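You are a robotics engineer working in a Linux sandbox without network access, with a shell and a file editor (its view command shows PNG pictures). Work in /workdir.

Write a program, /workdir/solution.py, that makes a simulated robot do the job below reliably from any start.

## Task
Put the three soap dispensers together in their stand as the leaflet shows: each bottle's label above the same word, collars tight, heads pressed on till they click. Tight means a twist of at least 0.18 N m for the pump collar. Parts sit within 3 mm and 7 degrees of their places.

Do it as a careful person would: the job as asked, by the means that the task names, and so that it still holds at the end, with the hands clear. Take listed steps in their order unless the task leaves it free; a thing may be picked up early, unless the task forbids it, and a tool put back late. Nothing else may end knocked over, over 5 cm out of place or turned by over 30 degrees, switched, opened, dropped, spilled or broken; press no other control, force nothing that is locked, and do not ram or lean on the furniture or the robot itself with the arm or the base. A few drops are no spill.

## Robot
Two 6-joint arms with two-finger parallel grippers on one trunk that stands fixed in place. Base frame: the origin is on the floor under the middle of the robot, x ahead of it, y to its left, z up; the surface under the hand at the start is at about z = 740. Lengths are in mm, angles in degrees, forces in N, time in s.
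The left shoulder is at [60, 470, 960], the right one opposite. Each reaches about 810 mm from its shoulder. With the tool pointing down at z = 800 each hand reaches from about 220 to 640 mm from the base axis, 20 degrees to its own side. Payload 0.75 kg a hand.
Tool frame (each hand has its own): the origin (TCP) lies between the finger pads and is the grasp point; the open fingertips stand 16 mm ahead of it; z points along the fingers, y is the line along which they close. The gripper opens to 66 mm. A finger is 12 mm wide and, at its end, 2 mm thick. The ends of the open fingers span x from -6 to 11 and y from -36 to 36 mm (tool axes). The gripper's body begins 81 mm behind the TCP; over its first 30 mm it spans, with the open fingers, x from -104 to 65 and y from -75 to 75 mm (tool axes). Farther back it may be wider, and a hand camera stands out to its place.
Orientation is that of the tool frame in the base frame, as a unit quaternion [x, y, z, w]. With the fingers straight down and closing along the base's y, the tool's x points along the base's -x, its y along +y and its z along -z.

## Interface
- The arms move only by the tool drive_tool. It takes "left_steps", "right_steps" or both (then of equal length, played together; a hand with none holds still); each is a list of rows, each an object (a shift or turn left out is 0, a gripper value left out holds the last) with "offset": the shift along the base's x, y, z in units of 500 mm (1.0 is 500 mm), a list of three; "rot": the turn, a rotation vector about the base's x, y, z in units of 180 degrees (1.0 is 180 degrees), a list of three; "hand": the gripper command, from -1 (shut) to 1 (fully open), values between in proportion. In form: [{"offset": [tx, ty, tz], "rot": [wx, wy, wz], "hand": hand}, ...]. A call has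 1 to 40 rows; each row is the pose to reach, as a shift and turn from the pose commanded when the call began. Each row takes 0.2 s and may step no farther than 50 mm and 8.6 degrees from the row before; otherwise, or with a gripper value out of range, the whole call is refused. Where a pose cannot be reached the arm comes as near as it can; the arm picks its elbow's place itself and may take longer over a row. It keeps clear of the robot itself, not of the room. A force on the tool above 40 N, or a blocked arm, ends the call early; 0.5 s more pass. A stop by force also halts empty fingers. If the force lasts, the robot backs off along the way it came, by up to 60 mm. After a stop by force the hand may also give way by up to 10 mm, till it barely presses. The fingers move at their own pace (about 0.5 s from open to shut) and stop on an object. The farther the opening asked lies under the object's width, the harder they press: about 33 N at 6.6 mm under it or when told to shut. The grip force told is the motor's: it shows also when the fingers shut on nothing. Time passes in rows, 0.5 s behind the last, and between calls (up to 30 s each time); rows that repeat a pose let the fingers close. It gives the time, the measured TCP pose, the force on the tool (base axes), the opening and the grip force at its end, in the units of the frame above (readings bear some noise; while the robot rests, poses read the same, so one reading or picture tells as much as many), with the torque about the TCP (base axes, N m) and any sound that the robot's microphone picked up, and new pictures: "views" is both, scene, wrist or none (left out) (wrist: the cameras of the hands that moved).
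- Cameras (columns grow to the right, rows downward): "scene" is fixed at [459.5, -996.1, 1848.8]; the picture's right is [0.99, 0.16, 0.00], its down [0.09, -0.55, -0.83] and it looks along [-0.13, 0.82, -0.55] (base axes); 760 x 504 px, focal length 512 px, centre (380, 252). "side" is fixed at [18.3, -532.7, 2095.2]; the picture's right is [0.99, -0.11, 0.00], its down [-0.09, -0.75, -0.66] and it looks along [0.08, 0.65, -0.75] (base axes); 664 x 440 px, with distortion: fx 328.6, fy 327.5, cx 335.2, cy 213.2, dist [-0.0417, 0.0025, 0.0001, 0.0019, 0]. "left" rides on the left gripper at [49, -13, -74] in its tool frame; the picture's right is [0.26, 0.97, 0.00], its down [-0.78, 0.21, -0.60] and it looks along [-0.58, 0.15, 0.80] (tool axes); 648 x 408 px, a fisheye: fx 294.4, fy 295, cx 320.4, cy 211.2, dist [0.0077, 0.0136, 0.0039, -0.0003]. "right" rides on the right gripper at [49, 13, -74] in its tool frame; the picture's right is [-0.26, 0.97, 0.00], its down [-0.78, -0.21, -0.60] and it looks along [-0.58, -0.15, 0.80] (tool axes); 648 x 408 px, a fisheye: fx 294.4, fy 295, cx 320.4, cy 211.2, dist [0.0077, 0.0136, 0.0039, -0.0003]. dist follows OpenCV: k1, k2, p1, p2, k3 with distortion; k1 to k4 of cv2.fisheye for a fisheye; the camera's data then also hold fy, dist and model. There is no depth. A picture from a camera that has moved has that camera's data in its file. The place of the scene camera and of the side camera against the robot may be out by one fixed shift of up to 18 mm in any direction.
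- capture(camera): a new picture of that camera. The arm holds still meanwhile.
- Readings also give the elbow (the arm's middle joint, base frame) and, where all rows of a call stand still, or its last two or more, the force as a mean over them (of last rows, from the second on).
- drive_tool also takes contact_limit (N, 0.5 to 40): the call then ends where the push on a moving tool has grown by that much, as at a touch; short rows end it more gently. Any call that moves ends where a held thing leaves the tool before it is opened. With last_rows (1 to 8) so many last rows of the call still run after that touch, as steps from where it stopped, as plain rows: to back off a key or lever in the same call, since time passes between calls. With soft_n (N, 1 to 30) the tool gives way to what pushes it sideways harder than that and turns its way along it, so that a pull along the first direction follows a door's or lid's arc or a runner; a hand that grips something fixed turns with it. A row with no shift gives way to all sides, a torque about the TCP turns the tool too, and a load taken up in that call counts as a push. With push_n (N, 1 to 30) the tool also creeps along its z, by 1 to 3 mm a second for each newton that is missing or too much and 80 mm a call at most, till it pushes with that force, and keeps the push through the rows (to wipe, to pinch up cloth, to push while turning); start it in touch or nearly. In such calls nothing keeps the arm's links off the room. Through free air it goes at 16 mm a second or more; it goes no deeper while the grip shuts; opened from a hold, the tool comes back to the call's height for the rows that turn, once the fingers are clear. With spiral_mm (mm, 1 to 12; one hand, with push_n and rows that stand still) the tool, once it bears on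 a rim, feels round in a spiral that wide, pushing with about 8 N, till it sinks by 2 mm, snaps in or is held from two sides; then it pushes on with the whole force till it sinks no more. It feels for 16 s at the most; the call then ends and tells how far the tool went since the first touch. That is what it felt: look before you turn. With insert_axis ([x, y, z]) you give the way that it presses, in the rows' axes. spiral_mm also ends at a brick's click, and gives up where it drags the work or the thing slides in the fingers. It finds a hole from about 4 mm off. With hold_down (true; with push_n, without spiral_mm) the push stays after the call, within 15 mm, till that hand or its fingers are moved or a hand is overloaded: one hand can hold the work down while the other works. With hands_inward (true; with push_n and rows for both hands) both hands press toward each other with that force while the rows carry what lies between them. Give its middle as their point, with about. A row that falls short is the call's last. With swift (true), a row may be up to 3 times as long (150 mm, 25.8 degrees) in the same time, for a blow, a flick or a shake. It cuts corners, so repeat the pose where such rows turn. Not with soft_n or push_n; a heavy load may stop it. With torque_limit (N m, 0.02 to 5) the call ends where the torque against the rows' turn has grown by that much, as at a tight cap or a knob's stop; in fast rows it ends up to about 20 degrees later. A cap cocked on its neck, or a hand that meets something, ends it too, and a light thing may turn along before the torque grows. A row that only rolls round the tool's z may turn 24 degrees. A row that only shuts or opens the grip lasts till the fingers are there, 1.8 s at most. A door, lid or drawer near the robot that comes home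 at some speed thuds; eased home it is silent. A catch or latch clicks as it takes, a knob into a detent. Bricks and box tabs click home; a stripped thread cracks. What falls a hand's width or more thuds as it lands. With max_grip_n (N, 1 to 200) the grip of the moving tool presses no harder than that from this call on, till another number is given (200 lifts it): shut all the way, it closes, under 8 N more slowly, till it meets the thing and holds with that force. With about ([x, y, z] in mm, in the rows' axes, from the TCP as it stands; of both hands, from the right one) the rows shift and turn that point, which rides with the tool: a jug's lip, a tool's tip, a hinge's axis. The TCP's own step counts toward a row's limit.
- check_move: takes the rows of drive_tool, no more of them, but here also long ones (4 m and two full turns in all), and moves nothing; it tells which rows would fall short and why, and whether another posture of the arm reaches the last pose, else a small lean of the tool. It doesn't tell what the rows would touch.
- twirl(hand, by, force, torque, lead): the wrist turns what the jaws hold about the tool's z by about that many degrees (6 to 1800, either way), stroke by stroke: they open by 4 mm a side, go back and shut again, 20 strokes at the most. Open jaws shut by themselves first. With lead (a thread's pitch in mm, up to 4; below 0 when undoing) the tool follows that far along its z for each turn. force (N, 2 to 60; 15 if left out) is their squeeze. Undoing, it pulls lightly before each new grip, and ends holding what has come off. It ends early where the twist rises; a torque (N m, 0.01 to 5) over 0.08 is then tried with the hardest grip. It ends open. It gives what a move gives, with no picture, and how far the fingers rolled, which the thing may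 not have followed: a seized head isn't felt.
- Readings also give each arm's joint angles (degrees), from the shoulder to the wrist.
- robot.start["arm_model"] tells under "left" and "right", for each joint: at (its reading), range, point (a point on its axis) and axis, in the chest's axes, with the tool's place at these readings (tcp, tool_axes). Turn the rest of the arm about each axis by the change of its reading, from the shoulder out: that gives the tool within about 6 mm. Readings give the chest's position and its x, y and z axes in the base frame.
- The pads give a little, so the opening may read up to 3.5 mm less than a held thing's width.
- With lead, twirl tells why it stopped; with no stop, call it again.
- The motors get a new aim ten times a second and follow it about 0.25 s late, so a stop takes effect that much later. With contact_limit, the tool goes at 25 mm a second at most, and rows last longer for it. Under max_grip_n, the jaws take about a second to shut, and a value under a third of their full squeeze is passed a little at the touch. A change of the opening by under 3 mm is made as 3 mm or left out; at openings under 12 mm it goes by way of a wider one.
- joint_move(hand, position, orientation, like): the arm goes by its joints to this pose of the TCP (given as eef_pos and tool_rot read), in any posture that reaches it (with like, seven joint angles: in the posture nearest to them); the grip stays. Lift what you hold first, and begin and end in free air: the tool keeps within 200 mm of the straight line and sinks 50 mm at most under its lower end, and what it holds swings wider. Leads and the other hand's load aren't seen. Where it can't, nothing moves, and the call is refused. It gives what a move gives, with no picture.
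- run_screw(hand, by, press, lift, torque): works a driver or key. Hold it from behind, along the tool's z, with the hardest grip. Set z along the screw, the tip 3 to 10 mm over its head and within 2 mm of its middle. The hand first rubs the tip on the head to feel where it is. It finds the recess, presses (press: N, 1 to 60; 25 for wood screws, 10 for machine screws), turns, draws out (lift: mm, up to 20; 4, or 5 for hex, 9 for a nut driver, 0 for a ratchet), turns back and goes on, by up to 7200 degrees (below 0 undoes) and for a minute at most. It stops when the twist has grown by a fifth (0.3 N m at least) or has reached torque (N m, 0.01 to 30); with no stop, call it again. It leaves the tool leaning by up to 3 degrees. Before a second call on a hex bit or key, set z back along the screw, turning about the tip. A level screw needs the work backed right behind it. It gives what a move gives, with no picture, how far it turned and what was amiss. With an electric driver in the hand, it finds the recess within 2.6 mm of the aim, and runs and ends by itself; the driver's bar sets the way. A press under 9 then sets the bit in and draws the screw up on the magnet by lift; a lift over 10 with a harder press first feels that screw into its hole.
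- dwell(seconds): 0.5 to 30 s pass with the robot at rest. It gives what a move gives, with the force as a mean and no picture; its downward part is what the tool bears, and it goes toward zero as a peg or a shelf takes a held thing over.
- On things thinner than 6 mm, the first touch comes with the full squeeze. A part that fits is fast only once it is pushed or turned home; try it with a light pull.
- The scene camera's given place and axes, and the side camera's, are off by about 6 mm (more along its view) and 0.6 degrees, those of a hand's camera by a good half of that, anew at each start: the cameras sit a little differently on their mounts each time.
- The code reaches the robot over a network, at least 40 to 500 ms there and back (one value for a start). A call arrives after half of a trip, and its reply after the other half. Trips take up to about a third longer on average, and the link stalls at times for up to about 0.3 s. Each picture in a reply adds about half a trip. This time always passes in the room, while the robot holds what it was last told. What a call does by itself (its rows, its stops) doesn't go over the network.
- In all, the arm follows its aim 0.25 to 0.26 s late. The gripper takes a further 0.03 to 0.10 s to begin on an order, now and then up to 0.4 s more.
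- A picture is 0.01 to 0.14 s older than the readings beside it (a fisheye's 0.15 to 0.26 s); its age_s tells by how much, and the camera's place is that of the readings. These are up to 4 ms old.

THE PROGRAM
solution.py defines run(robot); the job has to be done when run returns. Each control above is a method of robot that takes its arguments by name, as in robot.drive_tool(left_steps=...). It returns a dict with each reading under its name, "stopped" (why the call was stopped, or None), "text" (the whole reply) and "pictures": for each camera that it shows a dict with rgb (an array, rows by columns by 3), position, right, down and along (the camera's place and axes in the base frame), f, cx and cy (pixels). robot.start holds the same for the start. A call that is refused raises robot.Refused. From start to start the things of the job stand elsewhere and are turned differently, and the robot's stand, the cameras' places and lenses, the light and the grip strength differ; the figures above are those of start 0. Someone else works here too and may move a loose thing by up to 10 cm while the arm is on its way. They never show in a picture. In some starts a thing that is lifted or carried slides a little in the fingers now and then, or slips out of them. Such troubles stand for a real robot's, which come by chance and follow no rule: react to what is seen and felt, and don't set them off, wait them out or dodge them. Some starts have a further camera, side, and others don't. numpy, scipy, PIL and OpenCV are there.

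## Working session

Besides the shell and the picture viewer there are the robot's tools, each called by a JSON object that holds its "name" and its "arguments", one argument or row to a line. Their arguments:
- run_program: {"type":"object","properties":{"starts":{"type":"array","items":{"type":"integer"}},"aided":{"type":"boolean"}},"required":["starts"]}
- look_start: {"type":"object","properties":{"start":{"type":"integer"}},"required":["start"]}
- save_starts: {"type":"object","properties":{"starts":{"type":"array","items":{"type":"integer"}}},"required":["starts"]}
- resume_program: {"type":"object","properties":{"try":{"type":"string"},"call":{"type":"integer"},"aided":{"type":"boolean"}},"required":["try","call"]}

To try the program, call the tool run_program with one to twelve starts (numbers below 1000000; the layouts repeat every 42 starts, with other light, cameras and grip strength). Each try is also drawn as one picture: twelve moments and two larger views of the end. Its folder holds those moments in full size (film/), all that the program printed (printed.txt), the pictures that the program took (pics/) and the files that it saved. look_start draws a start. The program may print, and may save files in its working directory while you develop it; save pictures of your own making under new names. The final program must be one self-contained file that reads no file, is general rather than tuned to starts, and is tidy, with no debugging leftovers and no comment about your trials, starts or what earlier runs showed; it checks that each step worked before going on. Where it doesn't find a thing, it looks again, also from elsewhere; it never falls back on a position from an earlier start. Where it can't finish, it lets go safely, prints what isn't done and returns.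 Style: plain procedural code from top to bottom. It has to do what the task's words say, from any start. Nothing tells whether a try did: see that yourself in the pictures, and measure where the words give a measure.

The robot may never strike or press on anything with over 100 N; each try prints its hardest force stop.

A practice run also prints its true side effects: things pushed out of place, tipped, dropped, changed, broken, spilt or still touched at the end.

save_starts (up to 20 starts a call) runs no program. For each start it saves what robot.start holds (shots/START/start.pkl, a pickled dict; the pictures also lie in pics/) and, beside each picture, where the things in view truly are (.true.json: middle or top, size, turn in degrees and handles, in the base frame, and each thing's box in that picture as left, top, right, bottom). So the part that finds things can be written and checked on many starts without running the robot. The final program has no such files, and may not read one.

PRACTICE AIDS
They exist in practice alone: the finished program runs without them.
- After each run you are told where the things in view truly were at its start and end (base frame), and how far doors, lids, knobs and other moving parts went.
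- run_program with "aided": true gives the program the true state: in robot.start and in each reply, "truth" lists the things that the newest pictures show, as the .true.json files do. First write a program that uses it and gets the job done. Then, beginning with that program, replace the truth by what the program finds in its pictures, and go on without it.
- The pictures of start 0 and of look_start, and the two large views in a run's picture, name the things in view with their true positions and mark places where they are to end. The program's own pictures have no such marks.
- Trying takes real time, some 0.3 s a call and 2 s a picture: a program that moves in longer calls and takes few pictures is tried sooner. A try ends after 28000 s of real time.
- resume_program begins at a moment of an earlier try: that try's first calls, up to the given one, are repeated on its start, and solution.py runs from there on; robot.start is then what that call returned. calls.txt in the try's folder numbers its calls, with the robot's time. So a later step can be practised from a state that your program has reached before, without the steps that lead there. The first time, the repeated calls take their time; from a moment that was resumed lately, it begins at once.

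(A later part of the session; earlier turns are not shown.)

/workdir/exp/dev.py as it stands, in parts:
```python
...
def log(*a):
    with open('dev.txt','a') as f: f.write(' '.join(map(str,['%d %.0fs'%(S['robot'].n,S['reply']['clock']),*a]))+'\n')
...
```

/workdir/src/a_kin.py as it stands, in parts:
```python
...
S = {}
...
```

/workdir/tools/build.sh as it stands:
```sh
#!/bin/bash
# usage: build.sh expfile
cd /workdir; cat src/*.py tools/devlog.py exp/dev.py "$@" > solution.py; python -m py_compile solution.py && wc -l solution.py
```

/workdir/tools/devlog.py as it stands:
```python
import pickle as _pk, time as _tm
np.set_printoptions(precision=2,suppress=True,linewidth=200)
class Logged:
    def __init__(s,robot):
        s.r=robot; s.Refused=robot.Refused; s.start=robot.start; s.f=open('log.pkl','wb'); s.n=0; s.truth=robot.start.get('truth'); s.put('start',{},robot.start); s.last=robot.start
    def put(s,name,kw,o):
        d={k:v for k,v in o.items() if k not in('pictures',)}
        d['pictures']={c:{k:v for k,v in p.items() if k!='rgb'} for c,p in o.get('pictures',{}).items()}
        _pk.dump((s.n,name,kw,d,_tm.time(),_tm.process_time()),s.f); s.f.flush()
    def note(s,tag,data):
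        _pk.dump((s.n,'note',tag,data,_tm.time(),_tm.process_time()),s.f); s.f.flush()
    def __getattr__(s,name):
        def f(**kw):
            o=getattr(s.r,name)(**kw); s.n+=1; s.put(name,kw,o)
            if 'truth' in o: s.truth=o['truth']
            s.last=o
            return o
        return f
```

```bash
cd /workdir; cat exp/p1.py; cat >> exp/p1.py <<'E'
_nm0=next_move
def next_move():
    if S['reply']['clock']>2500 and not any(t is not None for t in S['held'].values()): log('CAP'); S['troubles']=99; return
    _nm0()
E
tools/build.sh exp/p1.py
```

```text
def dv(t): return '%s %s s%.2f'%(say(t),truth_of(t),t.get('score',0))
def pl(p): return 'inf' if p['cost']==np.inf else '%s cost %.0f grip %.0f/%.0f'%(p['hand'],p['cost'],heading(-p['grip'][:,0]),tilt_of(-p['grip'])*np.sign(-p['grip'][2,0]+1e-9))
_fit=fit
def fit(t,views,spread,*a,**k):
    import sys
    r=_fit(t,views,spread,*a,**k); who=sys._getframe(1).f_code.co_name
    if who=='<genexpr>': who=sys._getframe(2).f_code.co_name
    if who in('pick','look_at_load','look_at_seat','inspect','set_down','tighten','pull','check_stack'):
        log('   ',who,t['kind'],'d',(r['p']-t['p']).round(1),rotvec(r['R']@t['R'].T).round(1),'s%.2f/%d'%(r['score'],r['count']),truth_of(r) or '')
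        S['robot'].note('fit',(who,bare(t),bare(r),[v['hand'] for v in views],spread))
    return r
traced('fit_part',before=lambda t,k,p:log('FIT',dv(t),'pocket',k,pl(p),'cpu %.0f'%_tm.process_time()))
traced('relay',before=lambda t,p:log('RELAY',dv(t),pl(p),'to',p['p'].round(),'lean %.0f'%tilt_of(p['R']),'cpu %.0f'%_tm.process_time()))
traced('pull',before=lambda w:log('PULL',dv(w[0]),'to',say(w[-1])))
traced('plan_pull',lambda r,w:log('   ',pl(r),r['contact'],r['count']))
traced('haul',lambda r,h,p,R,f:log('    haul',(place_of(h,STAND_CONTACT)-p).round(1),rotvec(pose(h)[1]@R.T).round(1),f.round(),opening(h)))
traced('tighten',before=lambda s:log('TIGHTEN',dv(s[3])))
traced('turn_collar',lambda r,h,c,a,s,**k:log('    turn %.0f'%c['turned'],'twist %.2f'%twist_felt(h),opening(h),(place_of(h,np.array([0,0,16.]))-c['p']).round(1),'STOP' if r else ''))
traced('carry_to',lambda r,h,p,R,level=0.,speed=10,within=0.:log('    carry %.0f'%p[2],(place_of(h,on_thing(S['held'][h]['hold'],level*UP))-p-level*R[:,2]).round(1)))
traced('is_gripping',lambda r,h,w:log('    grip',opening(h),r))
traced('put_back',before=lambda h:log('PUT BACK',h))
traced('look_again',before=lambda:log('LOOK AGAIN',S['lost']))
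traced('bear_down',lambda r,h,f,*a,**k:log('    press',f,place_of(h)[2].round(1)))
traced('look_for_label',lambda r,b:log('    label',b['colour'],b['label'].round(2)))
_print=print
def print(*a):
    log('##',*a)
    if a[0].startswith('Disp'): _print(*a)
MOST_TROUBLES=9
_run=run
def run(robot):
    try: _run(Logged(robot))
    finally: scene('end')
    if S['robot'].truth: final_report()
def final_report():
    st=of_kind('stand')
    if st and any(S['stacks']):
        for k in (-1,1): look_round(on_thing(st[0],[0,45*k,110]),1,130)
        for h in HANDS: park(h)
_trim=trim_aim
def trim_aim(h,goal):
    (p,R),(g,G)=forward(h,S['q'][h]),forward(h,goal); S['robot'].note('trim',(h,p-g,rotvec(G.T@R),S['trims'][h],goal))
    if norm(p-g)>6: log('   trim',h,(p-g).round(1),S['trims'][h])
    _trim(h,goal)
2269 solution.py
```

{"name": "run_program", "arguments": {
  "starts": [1207,1192,1204,1186,1208,1183,1184,1189,1195,1197,1199,1216],
  "aided": true
}}

```text
start 1207: the program ran to its end; ended at 1370 s after 582 calls; force stops 8, the hardest at 40 N; side effects: none; picture: runs/022_start1207/film.png
truly, at the start (base frame, mm): dispenser stand middle [512.0, -76.0, 768.0], turned -179.0 degrees; blue dispenser bottle middle [496.0, 91.0, 805.0], turned 10.0 degrees; neck seal middle [300.0, 9.0, 756.0], turned -65.0 degrees; soap pump middle [546.0, -274.0, 816.0], turned -90.0 degrees; pump spring middle [420.0, -148.0, 760.0], turned -176.0 degrees; green dispenser bottle middle [618.0, 120.0, 805.0], turned 71.0 degrees; neck seal middle [334.0, 127.0, 756.0], turned -16.0 degrees; soap pump middle [545.0, -329.0, 816.0], turned -90.0 degrees; pump spring middle [407.0, 190.0, 760.0], turned -103.0 degrees; orange dispenser bottle middle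 [581.0, 363.0, 805.0], turned 122.0 degrees; neck seal middle [583.0, 295.0, 756.0], turned -117.0 degrees; soap pump middle [545.0, -384.0, 816.0], turned -90.0 degrees; pump spring middle [293.0, 99.0, 760.0], turned -167.0 degrees; pump collar middle [341.0, 333.0, 761.0], turned 73.0 degrees; pump head middle [352.0, -172.0, 762.0], turned -123.0 degrees; pump collar middle [421.0, -191.0, 761.0], turned -88.0 degrees
truly, at the end (base frame, mm): dispenser stand middle [315.0, -51.0, 769.0], turned 89.0 degrees; blue dispenser bottle middle [314.0, -140.0, 817.0], turned 89.0 degrees; neck seal middle [318.0, 40.0, 869.0], turned -61.0 degrees; soap pump middle [317.0, 39.0, 854.0], turned -32.0 degrees; pump spring middle [315.0, -141.0, 888.0], turned -159.0 degrees; green dispenser bottle middle [316.0, -51.0, 817.0], turned 87.0 degrees; neck seal middle [314.0, -141.0, 869.0], turned 163.0 degrees; soap pump middle [315.0, -51.0, 854.0], turned -75.0 degrees; pump spring middle [315.0, -50.0, 888.0], turned -124.0 degrees; orange dispenser bottle middle [318.0, 40.0, 817.0], turned 89.0 degrees; soap pump middle [314.0, -141.0, 854.0], turned -48.0 degrees; pump spring middle [318.0, 40.0, 888.0], turned 165.0 degrees; pump collar middle [318.0, 40.0, 871.0], turned 30.0 degrees; pump head middle [329.0, 39.0, 907.0], turned 89.0 degrees; pump collar middle [316.0, -51.0, 871.0], turned -57.0 degrees; pump head middle [327.0, -51.0, 907.0], turned 90.0 degrees
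Dispenser 1: done
Dispenser 2: done
Dispenser 3: done

start 1192: the program ran to its end; ended at 1328 s after 460 calls; force stops 0; side effects: none; picture: runs/022_start1192/film.png
truly, at the start (base frame, mm): dispenser stand middle [523.0, 95.0, 769.0], turned -89.0 degrees; blue dispenser bottle middle [441.0, 358.0, 805.0], turned -2.0 degrees; neck seal middle [615.0, 160.0, 756.0], turned 83.0 degrees; soap pump middle [568.0, -139.0, 816.0], turned -89.0 degrees; pump spring middle [422.0, -37.0, 760.0], turned -99.0 degrees; green dispenser bottle middle [447.0, 494.0, 805.0], turned -136.0 degrees; neck seal middle [420.0, 87.0, 756.0], turned 147.0 degrees; soap pump middle [570.0, -194.0, 816.0], turned -89.0 degrees; pump spring middle [428.0, 2.0, 760.0], turned -80.0 degrees; orange dispenser bottle middle [331.0, 359.0, 805.0], turned -38.0 degrees; neck seal middle [380.0, 499.0, 756.0], turned -14.0 degrees; soap pump middle [571.0, -249.0, 816.0], turned -89.0 degrees; pump spring middle [334.0, 41.0, 760.0], turned 27.0 degrees; pump collar middle [514.0, 362.0, 761.0], turned -149.0 degrees; pump head middle [389.0, -218.0, 762.0], turned -89.0 degrees; pump collar middle [430.0, 252.0, 761.0], turned -15.0 degrees
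truly, at the end (base frame, mm): dispenser stand middle [326.0, -53.0, 769.0], turned -90.0 degrees; blue dispenser bottle middle [325.0, 37.0, 817.0], turned -91.0 degrees; neck seal middle [325.0, -143.0, 869.0], turned 72.0 degrees; soap pump middle [325.0, -54.0, 854.0], turned -59.0 degrees; green dispenser bottle middle [326.0, -54.0, 817.0], turned -91.0 degrees; neck seal middle [325.0, -53.0, 869.0], turned -180.0 degrees; soap pump middle [325.0, 37.0, 854.0], turned -61.0 degrees; pump spring middle [326.0, -54.0, 888.0], turned -104.0 degrees; orange dispenser bottle middle [325.0, -144.0, 817.0], turned -90.0 degrees; soap pump middle [325.0, -143.0, 854.0], turned -59.0 degrees; pump spring middle [325.0, 38.0, 888.0], turned 7.0 degrees; pump collar middle [325.0, 37.0, 871.0], turned 150.0 degrees; pump head middle [313.0, 37.0, 907.0], turned -90.0 degrees; pump collar middle [326.0, -54.0, 871.0], turned -51.0 degrees; pump head middle [313.0, -143.0, 907.0], turned -89.0 degrees; pump collar middle [325.0, -144.0, 871.0], turned 144.0 degrees
Dispenser 1: done
Dispenser 2: done
Dispenser 3: done

start 1204: the program ran to its end; ended at 1248 s after 471 calls; force stops 0; side effects: none; picture: runs/022_start1204/film.png
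truly, at the start (base frame, mm): dispenser stand middle [509.0, 80.0, 769.0], turned -89.0 degrees; blue dispenser bottle middle [455.0, 386.0, 805.0], turned -112.0 degrees; neck seal middle [519.0, 307.0, 756.0], turned 116.0 degrees; soap pump middle [552.0, -154.0, 816.0], turned -89.0 degrees; pump spring middle [571.0, 81.0, 760.0], turned 180.0 degrees; green dispenser bottle middle [479.0, 548.0, 800.0], turned 46.0 degrees; neck seal middle [407.0, 163.0, 756.0], turned -90.0 degrees; soap pump middle [553.0, -209.0, 816.0], turned -89.0 degrees; pump spring middle [427.0, 53.0, 760.0], turned -117.0 degrees; orange dispenser bottle middle [314.0, 79.0, 805.0], turned -75.0 degrees; neck seal middle [364.0, 275.0, 756.0], turned -4.0 degrees; soap pump middle [554.0, -264.0, 816.0], turned -89.0 degrees; pump spring middle [348.0, -261.0, 760.0], turned -15.0 degrees; pump collar middle [392.0, 471.0, 761.0], turned -139.0 degrees; pump head middle [296.0, -38.0, 762.0], turned 31.0 degrees; pump collar middle [349.0, 341.0, 761.0], turned -43.0 degrees
truly, at the end (base frame, mm): dispenser stand middle [323.0, -52.0, 769.0], turned -89.0 degrees; blue dispenser bottle middle [321.0, 37.0, 817.0], turned -89.0 degrees; soap pump middle [321.0, 38.0, 854.0], turned -51.0 degrees; pump spring middle [323.0, -53.0, 888.0], turned 164.0 degrees; green dispenser bottle middle [323.0, -52.0, 817.0], turned -90.0 degrees; soap pump middle [325.0, -142.0, 854.0], turned 81.0 degrees; pump spring middle [321.0, 37.0, 888.0], turned -170.0 degrees; orange dispenser bottle middle [324.0, -142.0, 817.0], turned -90.0 degrees; soap pump middle [323.0, -52.0, 854.0], turned -43.0 degrees; pump spring middle [325.0, -142.0, 888.0], turned 6.0 degrees; pump collar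 middle [323.0, -52.0, 871.0], turned 85.0 degrees; pump head middle [311.0, -54.0, 907.0], turned -81.0 degrees; pump collar middle [321.0, 37.0, 871.0], turned -86.0 degrees; pump head middle [310.0, 38.0, 907.0], turned -89.0 degrees; pump collar middle [324.0, -142.0, 871.0], turned -139.0 degrees; pump head middle [313.0, -142.0, 907.0], turned -89.0 degrees
Dispenser 1: done
Dispenser 2: done
Dispenser 3: done

start 1186: the program ran to its end; ended at 1143 s after 456 calls; force stops 0; side effects: none; picture: runs/022_start1186/film.png
truly, at the start (base frame, mm): dispenser stand middle [511.0, 99.0, 769.0], turned 0.0 degrees; blue dispenser bottle middle [330.0, 509.0, 805.0], turned -2.0 degrees; neck seal middle [387.0, 298.0, 756.0], turned -149.0 degrees; soap pump middle [568.0, -46.0, 816.0], turned -89.0 degrees; pump spring middle [636.0, 277.0, 760.0], turned -54.0 degrees; green dispenser bottle middle [573.0, 495.0, 805.0], turned 59.0 degrees; neck seal middle [373.0, 452.0, 756.0], turned 46.0 degrees; soap pump middle [569.0, -101.0, 816.0], turned -89.0 degrees; pump spring middle [355.0, -210.0, 760.0], turned -164.0 degrees; orange dispenser bottle middle [570.0, 590.0, 805.0], turned 24.0 degrees; neck seal middle [469.0, 621.0, 756.0], turned 94.0 degrees; soap pump middle [569.0, -156.0, 816.0], turned -89.0 degrees; pump spring middle [595.0, 197.0, 760.0], turned 107.0 degrees; pump collar middle [321.0, 445.0, 761.0], turned -16.0 degrees; pump head middle [606.0, -252.0, 762.0], turned 71.0 degrees; pump collar middle [317.0, 64.0, 761.0], turned 74.0 degrees
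truly, at the end (base frame, mm): dispenser stand middle [341.0, -56.0, 769.0], turned -89.0 degrees; blue dispenser bottle middle [339.0, 33.0, 817.0], turned -90.0 degrees; soap pump middle [339.0, 34.0, 854.0], turned -84.0 degrees; green dispenser bottle middle [340.0, -57.0, 817.0], turned -89.0 degrees; soap pump middle [343.0, -147.0, 854.0], turned -73.0 degrees; orange dispenser bottle middle [342.0, -146.0, 817.0], turned -90.0 degrees; soap pump middle [341.0, -56.0, 854.0], turned -60.0 degrees; pump spring middle [339.0, 33.0, 888.0], turned 75.0 degrees; pump collar middle [340.0, -57.0, 871.0], turned 76.0 degrees; pump head middle [331.0, -147.0, 907.0], turned -90.0 degrees; pump collar middle [339.0, 33.0, 871.0], turned 59.0 degrees; pump head middle [328.0, 34.0, 907.0], turned -89.0 degrees; pump collar middle [342.0, -146.0, 871.0], turned 97.0 degrees; pump head middle [330.0, -56.0, 907.0], turned -89.0 degrees; dispenser board middle [465.0, 187.0, 746.0], turned -89.0 degrees
Dispenser 1: done
Dispenser 2: done
Dispenser 3: done

start 1208: the program ran to its end; ended at 1295 s after 453 calls; force stops 0; side effects: none; picture: runs/022_start1208/film.png
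truly, at the start (base frame, mm): dispenser stand middle [417.0, 202.0, 769.0], turned 5.0 degrees; blue dispenser bottle middle [618.0, 381.0, 805.0], turned 62.0 degrees; neck seal middle [490.0, 459.0, 756.0], turned -38.0 degrees; soap pump middle [561.0, -65.0, 816.0], turned -90.0 degrees; pump spring middle [655.0, 295.0, 748.0], turned 86.0 degrees; green dispenser bottle middle [347.0, 436.0, 805.0], turned 93.0 degrees; neck seal middle [546.0, 605.0, 756.0], turned 100.0 degrees; soap pump middle [562.0, -120.0, 816.0], turned -90.0 degrees; pump spring middle [401.0, 71.0, 760.0], turned -176.0 degrees; orange dispenser bottle middle [422.0, 564.0, 805.0], turned 145.0 degrees; neck seal middle [312.0, 117.0, 756.0], turned 120.0 degrees; soap pump middle [562.0, -175.0, 816.0], turned -90.0 degrees; pump spring middle [439.0, -298.0, 748.0], turned -35.0 degrees; pump collar middle [516.0, 335.0, 761.0], turned 6.0 degrees; pump head middle [615.0, 68.0, 762.0], turned 162.0 degrees; pump collar middle [310.0, 33.0, 761.0], turned -36.0 degrees
truly, at the end (base frame, mm): dispenser stand middle [332.0, -45.0, 769.0], turned 90.0 degrees; blue dispenser bottle middle [332.0, -135.0, 817.0], turned 89.0 degrees; soap pump middle [332.0, 45.0, 854.0], turned -72.0 degrees; pump spring middle [332.0, -46.0, 888.0], turned 69.0 degrees; green dispenser bottle middle [332.0, -46.0, 817.0], turned 90.0 degrees; soap pump middle [332.0, -46.0, 854.0], turned -60.0 degrees; pump spring middle [332.0, 45.0, 888.0], turned -168.0 degrees; orange dispenser bottle middle [331.0, 44.0, 817.0], turned 89.0 degrees; soap pump middle [333.0, -135.0, 854.0], turned -78.0 degrees; pump spring middle [332.0, -135.0, 888.0], turned -16.0 degrees; pump collar middle [331.0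, 44.0, 871.0], turned -42.0 degrees; pump head middle [342.0, 49.0, 907.0], turned 111.0 degrees; pump collar middle [332.0, -46.0, 871.0], turned -55.0 degrees; pump head middle [343.0, -46.0, 907.0], turned 92.0 degrees; pump collar middle [332.0, -135.0, 871.0], turned -166.0 degrees; pump head middle [344.0, -135.0, 907.0], turned 90.0 degrees
Dispenser 1: done
Dispenser 2: done
Dispenser 3: done

start 1183: the program ran to its end; ended at 1093 s after 400 calls; force stops 0; side effects: none; picture: runs/022_start1183/film.png
truly, at the start (base frame, mm): dispenser stand middle [512.0, 159.0, 769.0], turned -91.0 degrees; blue dispenser bottle middle [333.0, 337.0, 805.0], turned 145.0 degrees; neck seal middle [583.0, 260.0, 756.0], turned 80.0 degrees; soap pump middle [547.0, -77.0, 816.0], turned -91.0 degrees; pump spring middle [620.0, 189.0, 760.0], turned -78.0 degrees; green dispenser bottle middle [543.0, 588.0, 805.0], turned 149.0 degrees; neck seal middle [296.0, 422.0, 756.0], turned -43.0 degrees; soap pump middle [546.0, -132.0, 816.0], turned -91.0 degrees; pump spring middle [443.0, 111.0, 760.0], turned 165.0 degrees; orange dispenser bottle middle [375.0, 505.0, 805.0], turned 52.0 degrees; neck seal middle [630.0, 483.0, 756.0], turned 68.0 degrees; soap pump middle [545.0, -187.0, 816.0], turned -91.0 degrees; pump spring middle [292.0, -53.0, 760.0], turned -115.0 degrees; pump collar middle [539.0, 386.0, 761.0], turned 62.0 degrees; pump head middle [363.0, -261.0, 762.0], turned -82.0 degrees; pump collar middle [433.0, 350.0, 761.0], turned -140.0 degrees
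truly, at the end (base frame, mm): dispenser stand middle [319.0, -52.0, 769.0], turned -91.0 degrees; blue dispenser bottle middle [321.0, 38.0, 817.0], turned -93.0 degrees; soap pump middle [320.0, -52.0, 854.0], turned -79.0 degrees; green dispenser bottle middle [319.0, -52.0, 817.0], turned -92.0 degrees; soap pump middle [320.0, 38.0, 854.0], turned -62.0 degrees; pump spring middle [320.0, 39.0, 888.0], turned 113.0 degrees; orange dispenser bottle middle [317.0, -142.0, 817.0], turned -92.0 degrees; soap pump middle [317.0, -142.0, 854.0], turned -64.0 degrees; pump spring middle [317.0, -143.0, 888.0], turned -120.0 degrees; pump collar middle [321.0, 38.0, 871.0], turned 1.0 degrees; pump head middle [308.0, -52.0, 907.0], turned -91.0 degrees; pump collar middle [317.0, -142.0, 871.0], turned -6.0 degrees; pump head middle [305.0, -142.0, 907.0], turned -91.0 degrees; pump collar middle [319.0, -52.0, 871.0], turned -176.0 degrees; pump head middle [309.0, 38.0, 907.0], turned -90.0 degrees; dispenser board middle [452.0, 160.0, 746.0], turned -91.0 degrees
Dispenser 1: done
Dispenser 2: done
Dispenser 3: done

start 1184: the program ran to its end; ended at 1153 s after 475 calls; force stops 2, the hardest at 40 N; side effects: none; picture: runs/022_start1184/film.png
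truly, at the start (base frame, mm): dispenser stand middle [595.0, 260.0, 769.0], turned 97.0 degrees; blue dispenser bottle middle [352.0, 490.0, 805.0], turned -64.0 degrees; neck seal middle [498.0, 617.0, 756.0], turned -75.0 degrees; soap pump middle [548.0, -57.0, 816.0], turned -90.0 degrees; pump spring middle [382.0, 82.0, 760.0], turned -113.0 degrees; green dispenser bottle middle [530.0, 518.0, 805.0], turned -31.0 degrees; soap pump middle [548.0, -112.0, 816.0], turned -90.0 degrees; pump spring middle [587.0, 80.0, 760.0], turned -105.0 degrees; orange dispenser bottle middle [428.0, 495.0, 805.0], turned 13.0 degrees; neck seal middle [426.0, 295.0, 756.0], turned 179.0 degrees; soap pump middle [548.0, -167.0, 816.0], turned -90.0 degrees; pump spring middle [480.0, -177.0, 760.0], turned 161.0 degrees; pump collar middle [542.0, 449.0, 761.0], turned 107.0 degrees; pump head middle [433.0, -3.0, 762.0], turned 27.0 degrees; pump collar middle [393.0, 601.0, 761.0], turned 17.0 degrees; pump head middle [432.0, 72.0, 762.0], turned -32.0 degrees
truly, at the end (base frame, mm): dispenser stand middle [326.0, -51.0, 769.0], turned 90.0 degrees; blue dispenser bottle middle [326.0, -141.0, 817.0], turned 89.0 degrees; soap pump middle [327.0, 39.0, 854.0], turned -77.0 degrees; pump spring middle [326.0, 39.0, 888.0], turned 160.0 degrees; green dispenser bottle middle [326.0, -51.0, 817.0], turned 90.0 degrees; soap pump middle [327.0, -51.0, 854.0], turned -59.0 degrees; pump spring middle [327.0, -50.0, 888.0], turned -120.0 degrees; orange dispenser bottle middle [326.0, 39.0, 817.0], turned 90.0 degrees; neck seal middle [326.0, -142.0, 869.0], turned -72.0 degrees; soap pump middle [327.0, -142.0, 854.0], turned -80.0 degrees; pump spring middle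 [326.0, -142.0, 888.0], turned -169.0 degrees; pump collar middle [326.0, -51.0, 871.0], turned 38.0 degrees; pump head middle [338.0, 39.0, 907.0], turned 90.0 degrees; pump collar middle [326.0, 39.0, 871.0], turned -79.0 degrees; pump head middle [338.0, -51.0, 907.0], turned 90.0 degrees; pump collar middle [326.0, -141.0, 871.0], turned -104.0 degrees
Dispenser 1: done
Dispenser 2: done
Dispenser 3: done

start 1189: the program ran to its end; ended at 1085 s after 422 calls; force stops 0; side effects: none; picture: runs/022_start1189/film.png
truly, at the start (base frame, mm): dispenser stand middle [529.0, 39.0, 769.0], turned 94.0 degrees; blue dispenser bottle middle [353.0, 162.0, 805.0], turned 152.0 degrees; neck seal middle [431.0, 140.0, 756.0], turned 53.0 degrees; soap pump middle [547.0, -158.0, 816.0], turned -90.0 degrees; pump spring middle [581.0, 272.0, 760.0], turned 14.0 degrees; green dispenser bottle middle [472.0, 602.0, 765.0], turned -71.0 degrees; neck seal middle [554.0, 506.0, 756.0], turned 57.0 degrees; soap pump middle [548.0, -213.0, 816.0], turned -90.0 degrees; pump spring middle [279.0, 307.0, 760.0], turned -51.0 degrees; orange dispenser bottle middle [619.0, 120.0, 805.0], turned 98.0 degrees; neck seal middle [436.0, 66.0, 756.0], turned 105.0 degrees; soap pump middle [548.0, -268.0, 816.0], turned -90.0 degrees; pump spring middle [343.0, -123.0, 760.0], turned 92.0 degrees; pump collar middle [495.0, 257.0, 761.0], turned -125.0 degrees; pump head middle [304.0, -197.0, 762.0], turned -91.0 degrees; pump collar middle [307.0, -65.0, 761.0], turned -23.0 degrees
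truly, at the end (base frame, mm): dispenser stand middle [318.0, -50.0, 769.0], turned 90.0 degrees; blue dispenser bottle middle [317.0, -140.0, 817.0], turned 89.0 degrees; neck seal middle [318.0, -140.0, 869.0], turned -121.0 degrees; soap pump middle [319.0, 41.0, 854.0], turned -66.0 degrees; pump spring middle [319.0, 40.0, 888.0], turned -27.0 degrees; green dispenser bottle middle [318.0, -50.0, 817.0], turned 89.0 degrees; soap pump middle [318.0, -140.0, 854.0], turned -81.0 degrees; pump spring middle [318.0, -49.0, 888.0], turned 69.0 degrees; orange dispenser bottle middle [318.0, 40.0, 817.0], turned 89.0 degrees; neck seal middle [318.0, -50.0, 869.0], turned 83.0 degrees; soap pump middle [318.0, -50.0, 854.0], turned -49.0 degrees; pump spring middle [318.0, -139.0, 888.0], turned 89.0 degrees; pump collar middle [318.0, 40.0, 871.0], turned -168.0 degrees; pump head middle [329.0, -50.0, 907.0], turned 89.0 degrees; pump collar middle [318.0, -50.0, 871.0], turned -35.0 degrees; pump head middle [329.0, -140.0, 907.0], turned 90.0 degrees
Dispenser 1: done
Dispenser 2: done
Dispenser 3: done

start 1195: the program ran to its end; ended at 1224 s after 446 calls; force stops 0; side effects: none; picture: runs/022_start1195/film.png
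truly, at the start (base frame, mm): dispenser stand middle [515.0, -20.0, 769.0], turned -90.0 degrees; blue dispenser bottle middle [417.0, 370.0, 805.0], turned 19.0 degrees; neck seal middle [360.0, 235.0, 756.0], turned -81.0 degrees; soap pump middle [555.0, -255.0, 816.0], turned -90.0 degrees; pump spring middle [303.0, 233.0, 760.0], turned 40.0 degrees; green dispenser bottle middle [558.0, 286.0, 805.0], turned 156.0 degrees; neck seal middle [297.0, 66.0, 756.0], turned 137.0 degrees; soap pump middle [555.0, -310.0, 816.0], turned -90.0 degrees; pump spring middle [316.0, -203.0, 760.0], turned 17.0 degrees; orange dispenser bottle middle [610.0, 0.0, 805.0], turned 119.0 degrees; neck seal middle [644.0, 110.0, 744.0], turned -176.0 degrees; soap pump middle [555.0, -365.0, 816.0], turned -90.0 degrees; pump spring middle [418.0, 95.0, 760.0], turned 106.0 degrees; pump collar middle [369.0, 129.0, 761.0], turned -149.0 degrees; pump head middle [343.0, -373.0, 762.0], turned -178.0 degrees; pump collar middle [427.0, 195.0, 761.0], turned 43.0 degrees
truly, at the end (base frame, mm): dispenser stand middle [328.0, -52.0, 769.0], turned -91.0 degrees; blue dispenser bottle middle [329.0, 38.0, 817.0], turned -91.0 degrees; soap pump middle [329.0, 40.0, 854.0], turned -61.0 degrees; pump spring middle [330.0, 40.0, 888.0], turned 14.0 degrees; green dispenser bottle middle [328.0, -52.0, 817.0], turned -92.0 degrees; soap pump middle [327.0, -141.0, 854.0], turned -38.0 degrees; pump spring middle [326.0, -141.0, 888.0], turned 24.0 degrees; orange dispenser bottle middle [327.0, -142.0, 817.0], turned -92.0 degrees; soap pump middle [328.0, -52.0, 854.0], turned -33.0 degrees; pump spring middle [328.0, -51.0, 888.0], turned 81.0 degrees; pump collar middle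 [329.0, 38.0, 871.0], turned -177.0 degrees; pump head middle [316.0, -52.0, 907.0], turned -90.0 degrees; pump collar middle [328.0, -52.0, 871.0], turned 6.0 degrees; pump head middle [318.0, 40.0, 907.0], turned -91.0 degrees; pump collar middle [327.0, -142.0, 871.0], turned -134.0 degrees; pump head middle [315.0, -141.0, 907.0], turned -90.0 degrees
Dispenser 1: done
Dispenser 2: done
Dispenser 3: done

start 1197: the program ran to its end; ended at 1161 s after 478 calls; force stops 2, the hardest at 40 N; side effects: none; picture: runs/022_start1197/film.png
truly, at the start (base frame, mm): dispenser stand middle [585.0, 99.0, 769.0], turned 102.0 degrees; blue dispenser bottle middle [579.0, 330.0, 805.0], turned 132.0 degrees; neck seal middle [483.0, 369.0, 756.0], turned -95.0 degrees; soap pump middle [560.0, -197.0, 816.0], turned -91.0 degrees; pump spring middle [607.0, -117.0, 760.0], turned 95.0 degrees; green dispenser bottle middle [408.0, 456.0, 805.0], turned 139.0 degrees; neck seal middle [492.0, 445.0, 756.0], turned -151.0 degrees; soap pump middle [560.0, -252.0, 816.0], turned -91.0 degrees; pump spring middle [305.0, 70.0, 760.0], turned 170.0 degrees; orange dispenser bottle middle [559.0, 557.0, 765.0], turned -177.0 degrees; neck seal middle [455.0, 6.0, 756.0], turned -18.0 degrees; soap pump middle [559.0, -307.0, 816.0], turned -91.0 degrees; pump spring middle [420.0, -164.0, 760.0], turned -26.0 degrees; pump collar middle [464.0, 56.0, 761.0], turned 19.0 degrees; pump head middle [348.0, -259.0, 762.0], turned 173.0 degrees; pump collar middle [429.0, -116.0, 761.0], turned -98.0 degrees
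truly, at the end (base frame, mm): dispenser stand middle [335.0, -53.0, 769.0], turned 89.0 degrees; blue dispenser bottle middle [332.0, -144.0, 817.0], turned 89.0 degrees; soap pump middle [337.0, 37.0, 854.0], turned -57.0 degrees; pump spring middle [334.0, -54.0, 888.0], turned 62.0 degrees; green dispenser bottle middle [335.0, -53.0, 817.0], turned 88.0 degrees; soap pump middle [334.0, -53.0, 854.0], turned -67.0 degrees; pump spring middle [337.0, 36.0, 888.0], turned 122.0 degrees; orange dispenser bottle middle [337.0, 36.0, 817.0], turned 89.0 degrees; soap pump middle [332.0, -143.0, 854.0], turned -62.0 degrees; pump spring middle [333.0, -143.0, 888.0], turned -25.0 degrees; pump collar middle [335.0, -53.0, 871.0], turned 111.0 degrees; pump head middle [344.0, -143.0, 907.0], turned 88.0 degrees; pump collar middle [332.0, -144.0, 871.0], turned -35.0 degrees; pump head middle [348.0, 37.0, 907.0], turned 90.0 degrees; pump collar middle [337.0, 36.0, 871.0], turned 84.0 degrees; pump head middle [346.0, -53.0, 907.0], turned 89.0 degrees
Dispenser 1: done
Dispenser 2: done
Dispenser 3: done

start 1199: the program ran to its end; ended at 1161 s after 425 calls; force stops 0; side effects: none; picture: runs/022_start1199/film.png
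truly, at the start (base frame, mm): dispenser stand middle [517.0, -17.0, 769.0], turned -91.0 degrees; blue dispenser bottle middle [387.0, 299.0, 805.0], turned -94.0 degrees; neck seal middle [627.0, 191.0, 756.0], turned -113.0 degrees; soap pump middle [554.0, -253.0, 816.0], turned -91.0 degrees; pump spring middle [342.0, 107.0, 760.0], turned -90.0 degrees; green dispenser bottle middle [442.0, 395.0, 805.0], turned -46.0 degrees; neck seal middle [629.0, 278.0, 756.0], turned -95.0 degrees; soap pump middle [553.0, -308.0, 816.0], turned -91.0 degrees; pump spring middle [451.0, 86.0, 760.0], turned 128.0 degrees; orange dispenser bottle middle [619.0, 339.0, 805.0], turned 177.0 degrees; neck seal middle [537.0, 270.0, 756.0], turned -53.0 degrees; soap pump middle [553.0, -363.0, 816.0], turned -91.0 degrees; pump spring middle [457.0, 128.0, 760.0], turned 94.0 degrees; pump collar middle [433.0, -126.0, 761.0], turned 92.0 degrees; pump head middle [329.0, -370.0, 762.0], turned -12.0 degrees; pump collar middle [622.0, 12.0, 761.0], turned 18.0 degrees
truly, at the end (base frame, mm): dispenser stand middle [329.0, -48.0, 769.0], turned -92.0 degrees; blue dispenser bottle middle [332.0, 42.0, 817.0], turned -92.0 degrees; soap pump middle [326.0, -137.0, 854.0], turned -67.0 degrees; pump spring middle [332.0, 43.0, 888.0], turned -105.0 degrees; green dispenser bottle middle [329.0, -47.0, 817.0], turned -93.0 degrees; soap pump middle [330.0, -48.0, 854.0], turned -49.0 degrees; pump spring middle [326.0, -137.0, 888.0], turned 34.0 degrees; orange dispenser bottle middle [326.0, -138.0, 817.0], turned -93.0 degrees; soap pump middle [332.0, 43.0, 854.0], turned -48.0 degrees; pump spring middle [330.0, -47.0, 888.0], turned 79.0 degrees; pump collar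 middle [326.0, -138.0, 871.0], turned 106.0 degrees; pump head middle [315.0, -137.0, 907.0], turned -91.0 degrees; pump collar middle [332.0, 42.0, 871.0], turned -123.0 degrees; pump head middle [318.0, -47.0, 907.0], turned -92.0 degrees; pump collar middle [329.0, -47.0, 871.0], turned 176.0 degrees; pump head middle [321.0, 43.0, 907.0], turned -92.0 degrees
Dispenser 1: done
Dispenser 2: done
Dispenser 3: done

start 1216: the program ran to its end; ended at 1257 s after 442 calls; force stops 0; side effects: none; picture: runs/022_start1216/film.png
truly, at the start (base frame, mm): dispenser stand middle [516.0, 85.0, 769.0], turned -89.0 degrees; blue dispenser bottle middle [489.0, 276.0, 805.0], turned -78.0 degrees; neck seal middle [312.0, 262.0, 756.0], turned -49.0 degrees; soap pump middle [559.0, -150.0, 816.0], turned -89.0 degrees; pump spring middle [648.0, 271.0, 748.0], turned -89.0 degrees; green dispenser bottle middle [311.0, 371.0, 805.0], turned 173.0 degrees; neck seal middle [619.0, 161.0, 756.0], turned -120.0 degrees; soap pump middle [559.0, -205.0, 816.0], turned -89.0 degrees; pump spring middle [415.0, -247.0, 760.0], turned 28.0 degrees; orange dispenser bottle middle [615.0, 33.0, 805.0], turned -102.0 degrees; neck seal middle [446.0, 217.0, 756.0], turned -119.0 degrees; soap pump middle [560.0, -260.0, 816.0], turned -89.0 degrees; pump spring middle [395.0, -33.0, 760.0], turned 9.0 degrees; pump collar middle [387.0, 480.0, 761.0], turned 32.0 degrees; pump head middle [357.0, -319.0, 762.0], turned -86.0 degrees; pump collar middle [435.0, 107.0, 761.0], turned -109.0 degrees
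truly, at the end (base frame, mm): dispenser stand middle [336.0, -50.0, 769.0], turned -88.0 degrees; blue dispenser bottle middle [333.0, 40.0, 817.0], turned -89.0 degrees; neck seal middle [334.0, 40.0, 869.0], turned -73.0 degrees; soap pump middle [334.0, 40.0, 854.0], turned -61.0 degrees; pump spring middle [334.0, 39.0, 888.0], turned 106.0 degrees; green dispenser bottle middle [335.0, -51.0, 817.0], turned -89.0 degrees; soap pump middle [339.0, -140.0, 854.0], turned -180.0 degrees; pump spring middle [339.0, -141.0, 888.0], turned 47.0 degrees; orange dispenser bottle middle [339.0, -140.0, 817.0], turned -90.0 degrees; neck seal middle [336.0, -51.0, 869.0], turned 117.0 degrees; soap pump middle [336.0, -50.0, 854.0], turned -64.0 degrees; pump spring middle [335.0, -50.0, 888.0], turned 12.0 degrees; pump collar middle [339.0, -140.0, 871.0], turned 154.0 degrees; pump head middle [324.0, -51.0, 907.0], turned -88.0 degrees; pump collar middle [335.0, -51.0, 871.0], turned -136.0 degrees; pump head middle [327.0, -141.0, 907.0], turned -88.0 degrees
Dispenser 1: done
Dispenser 2: done
Dispenser 3: done
```

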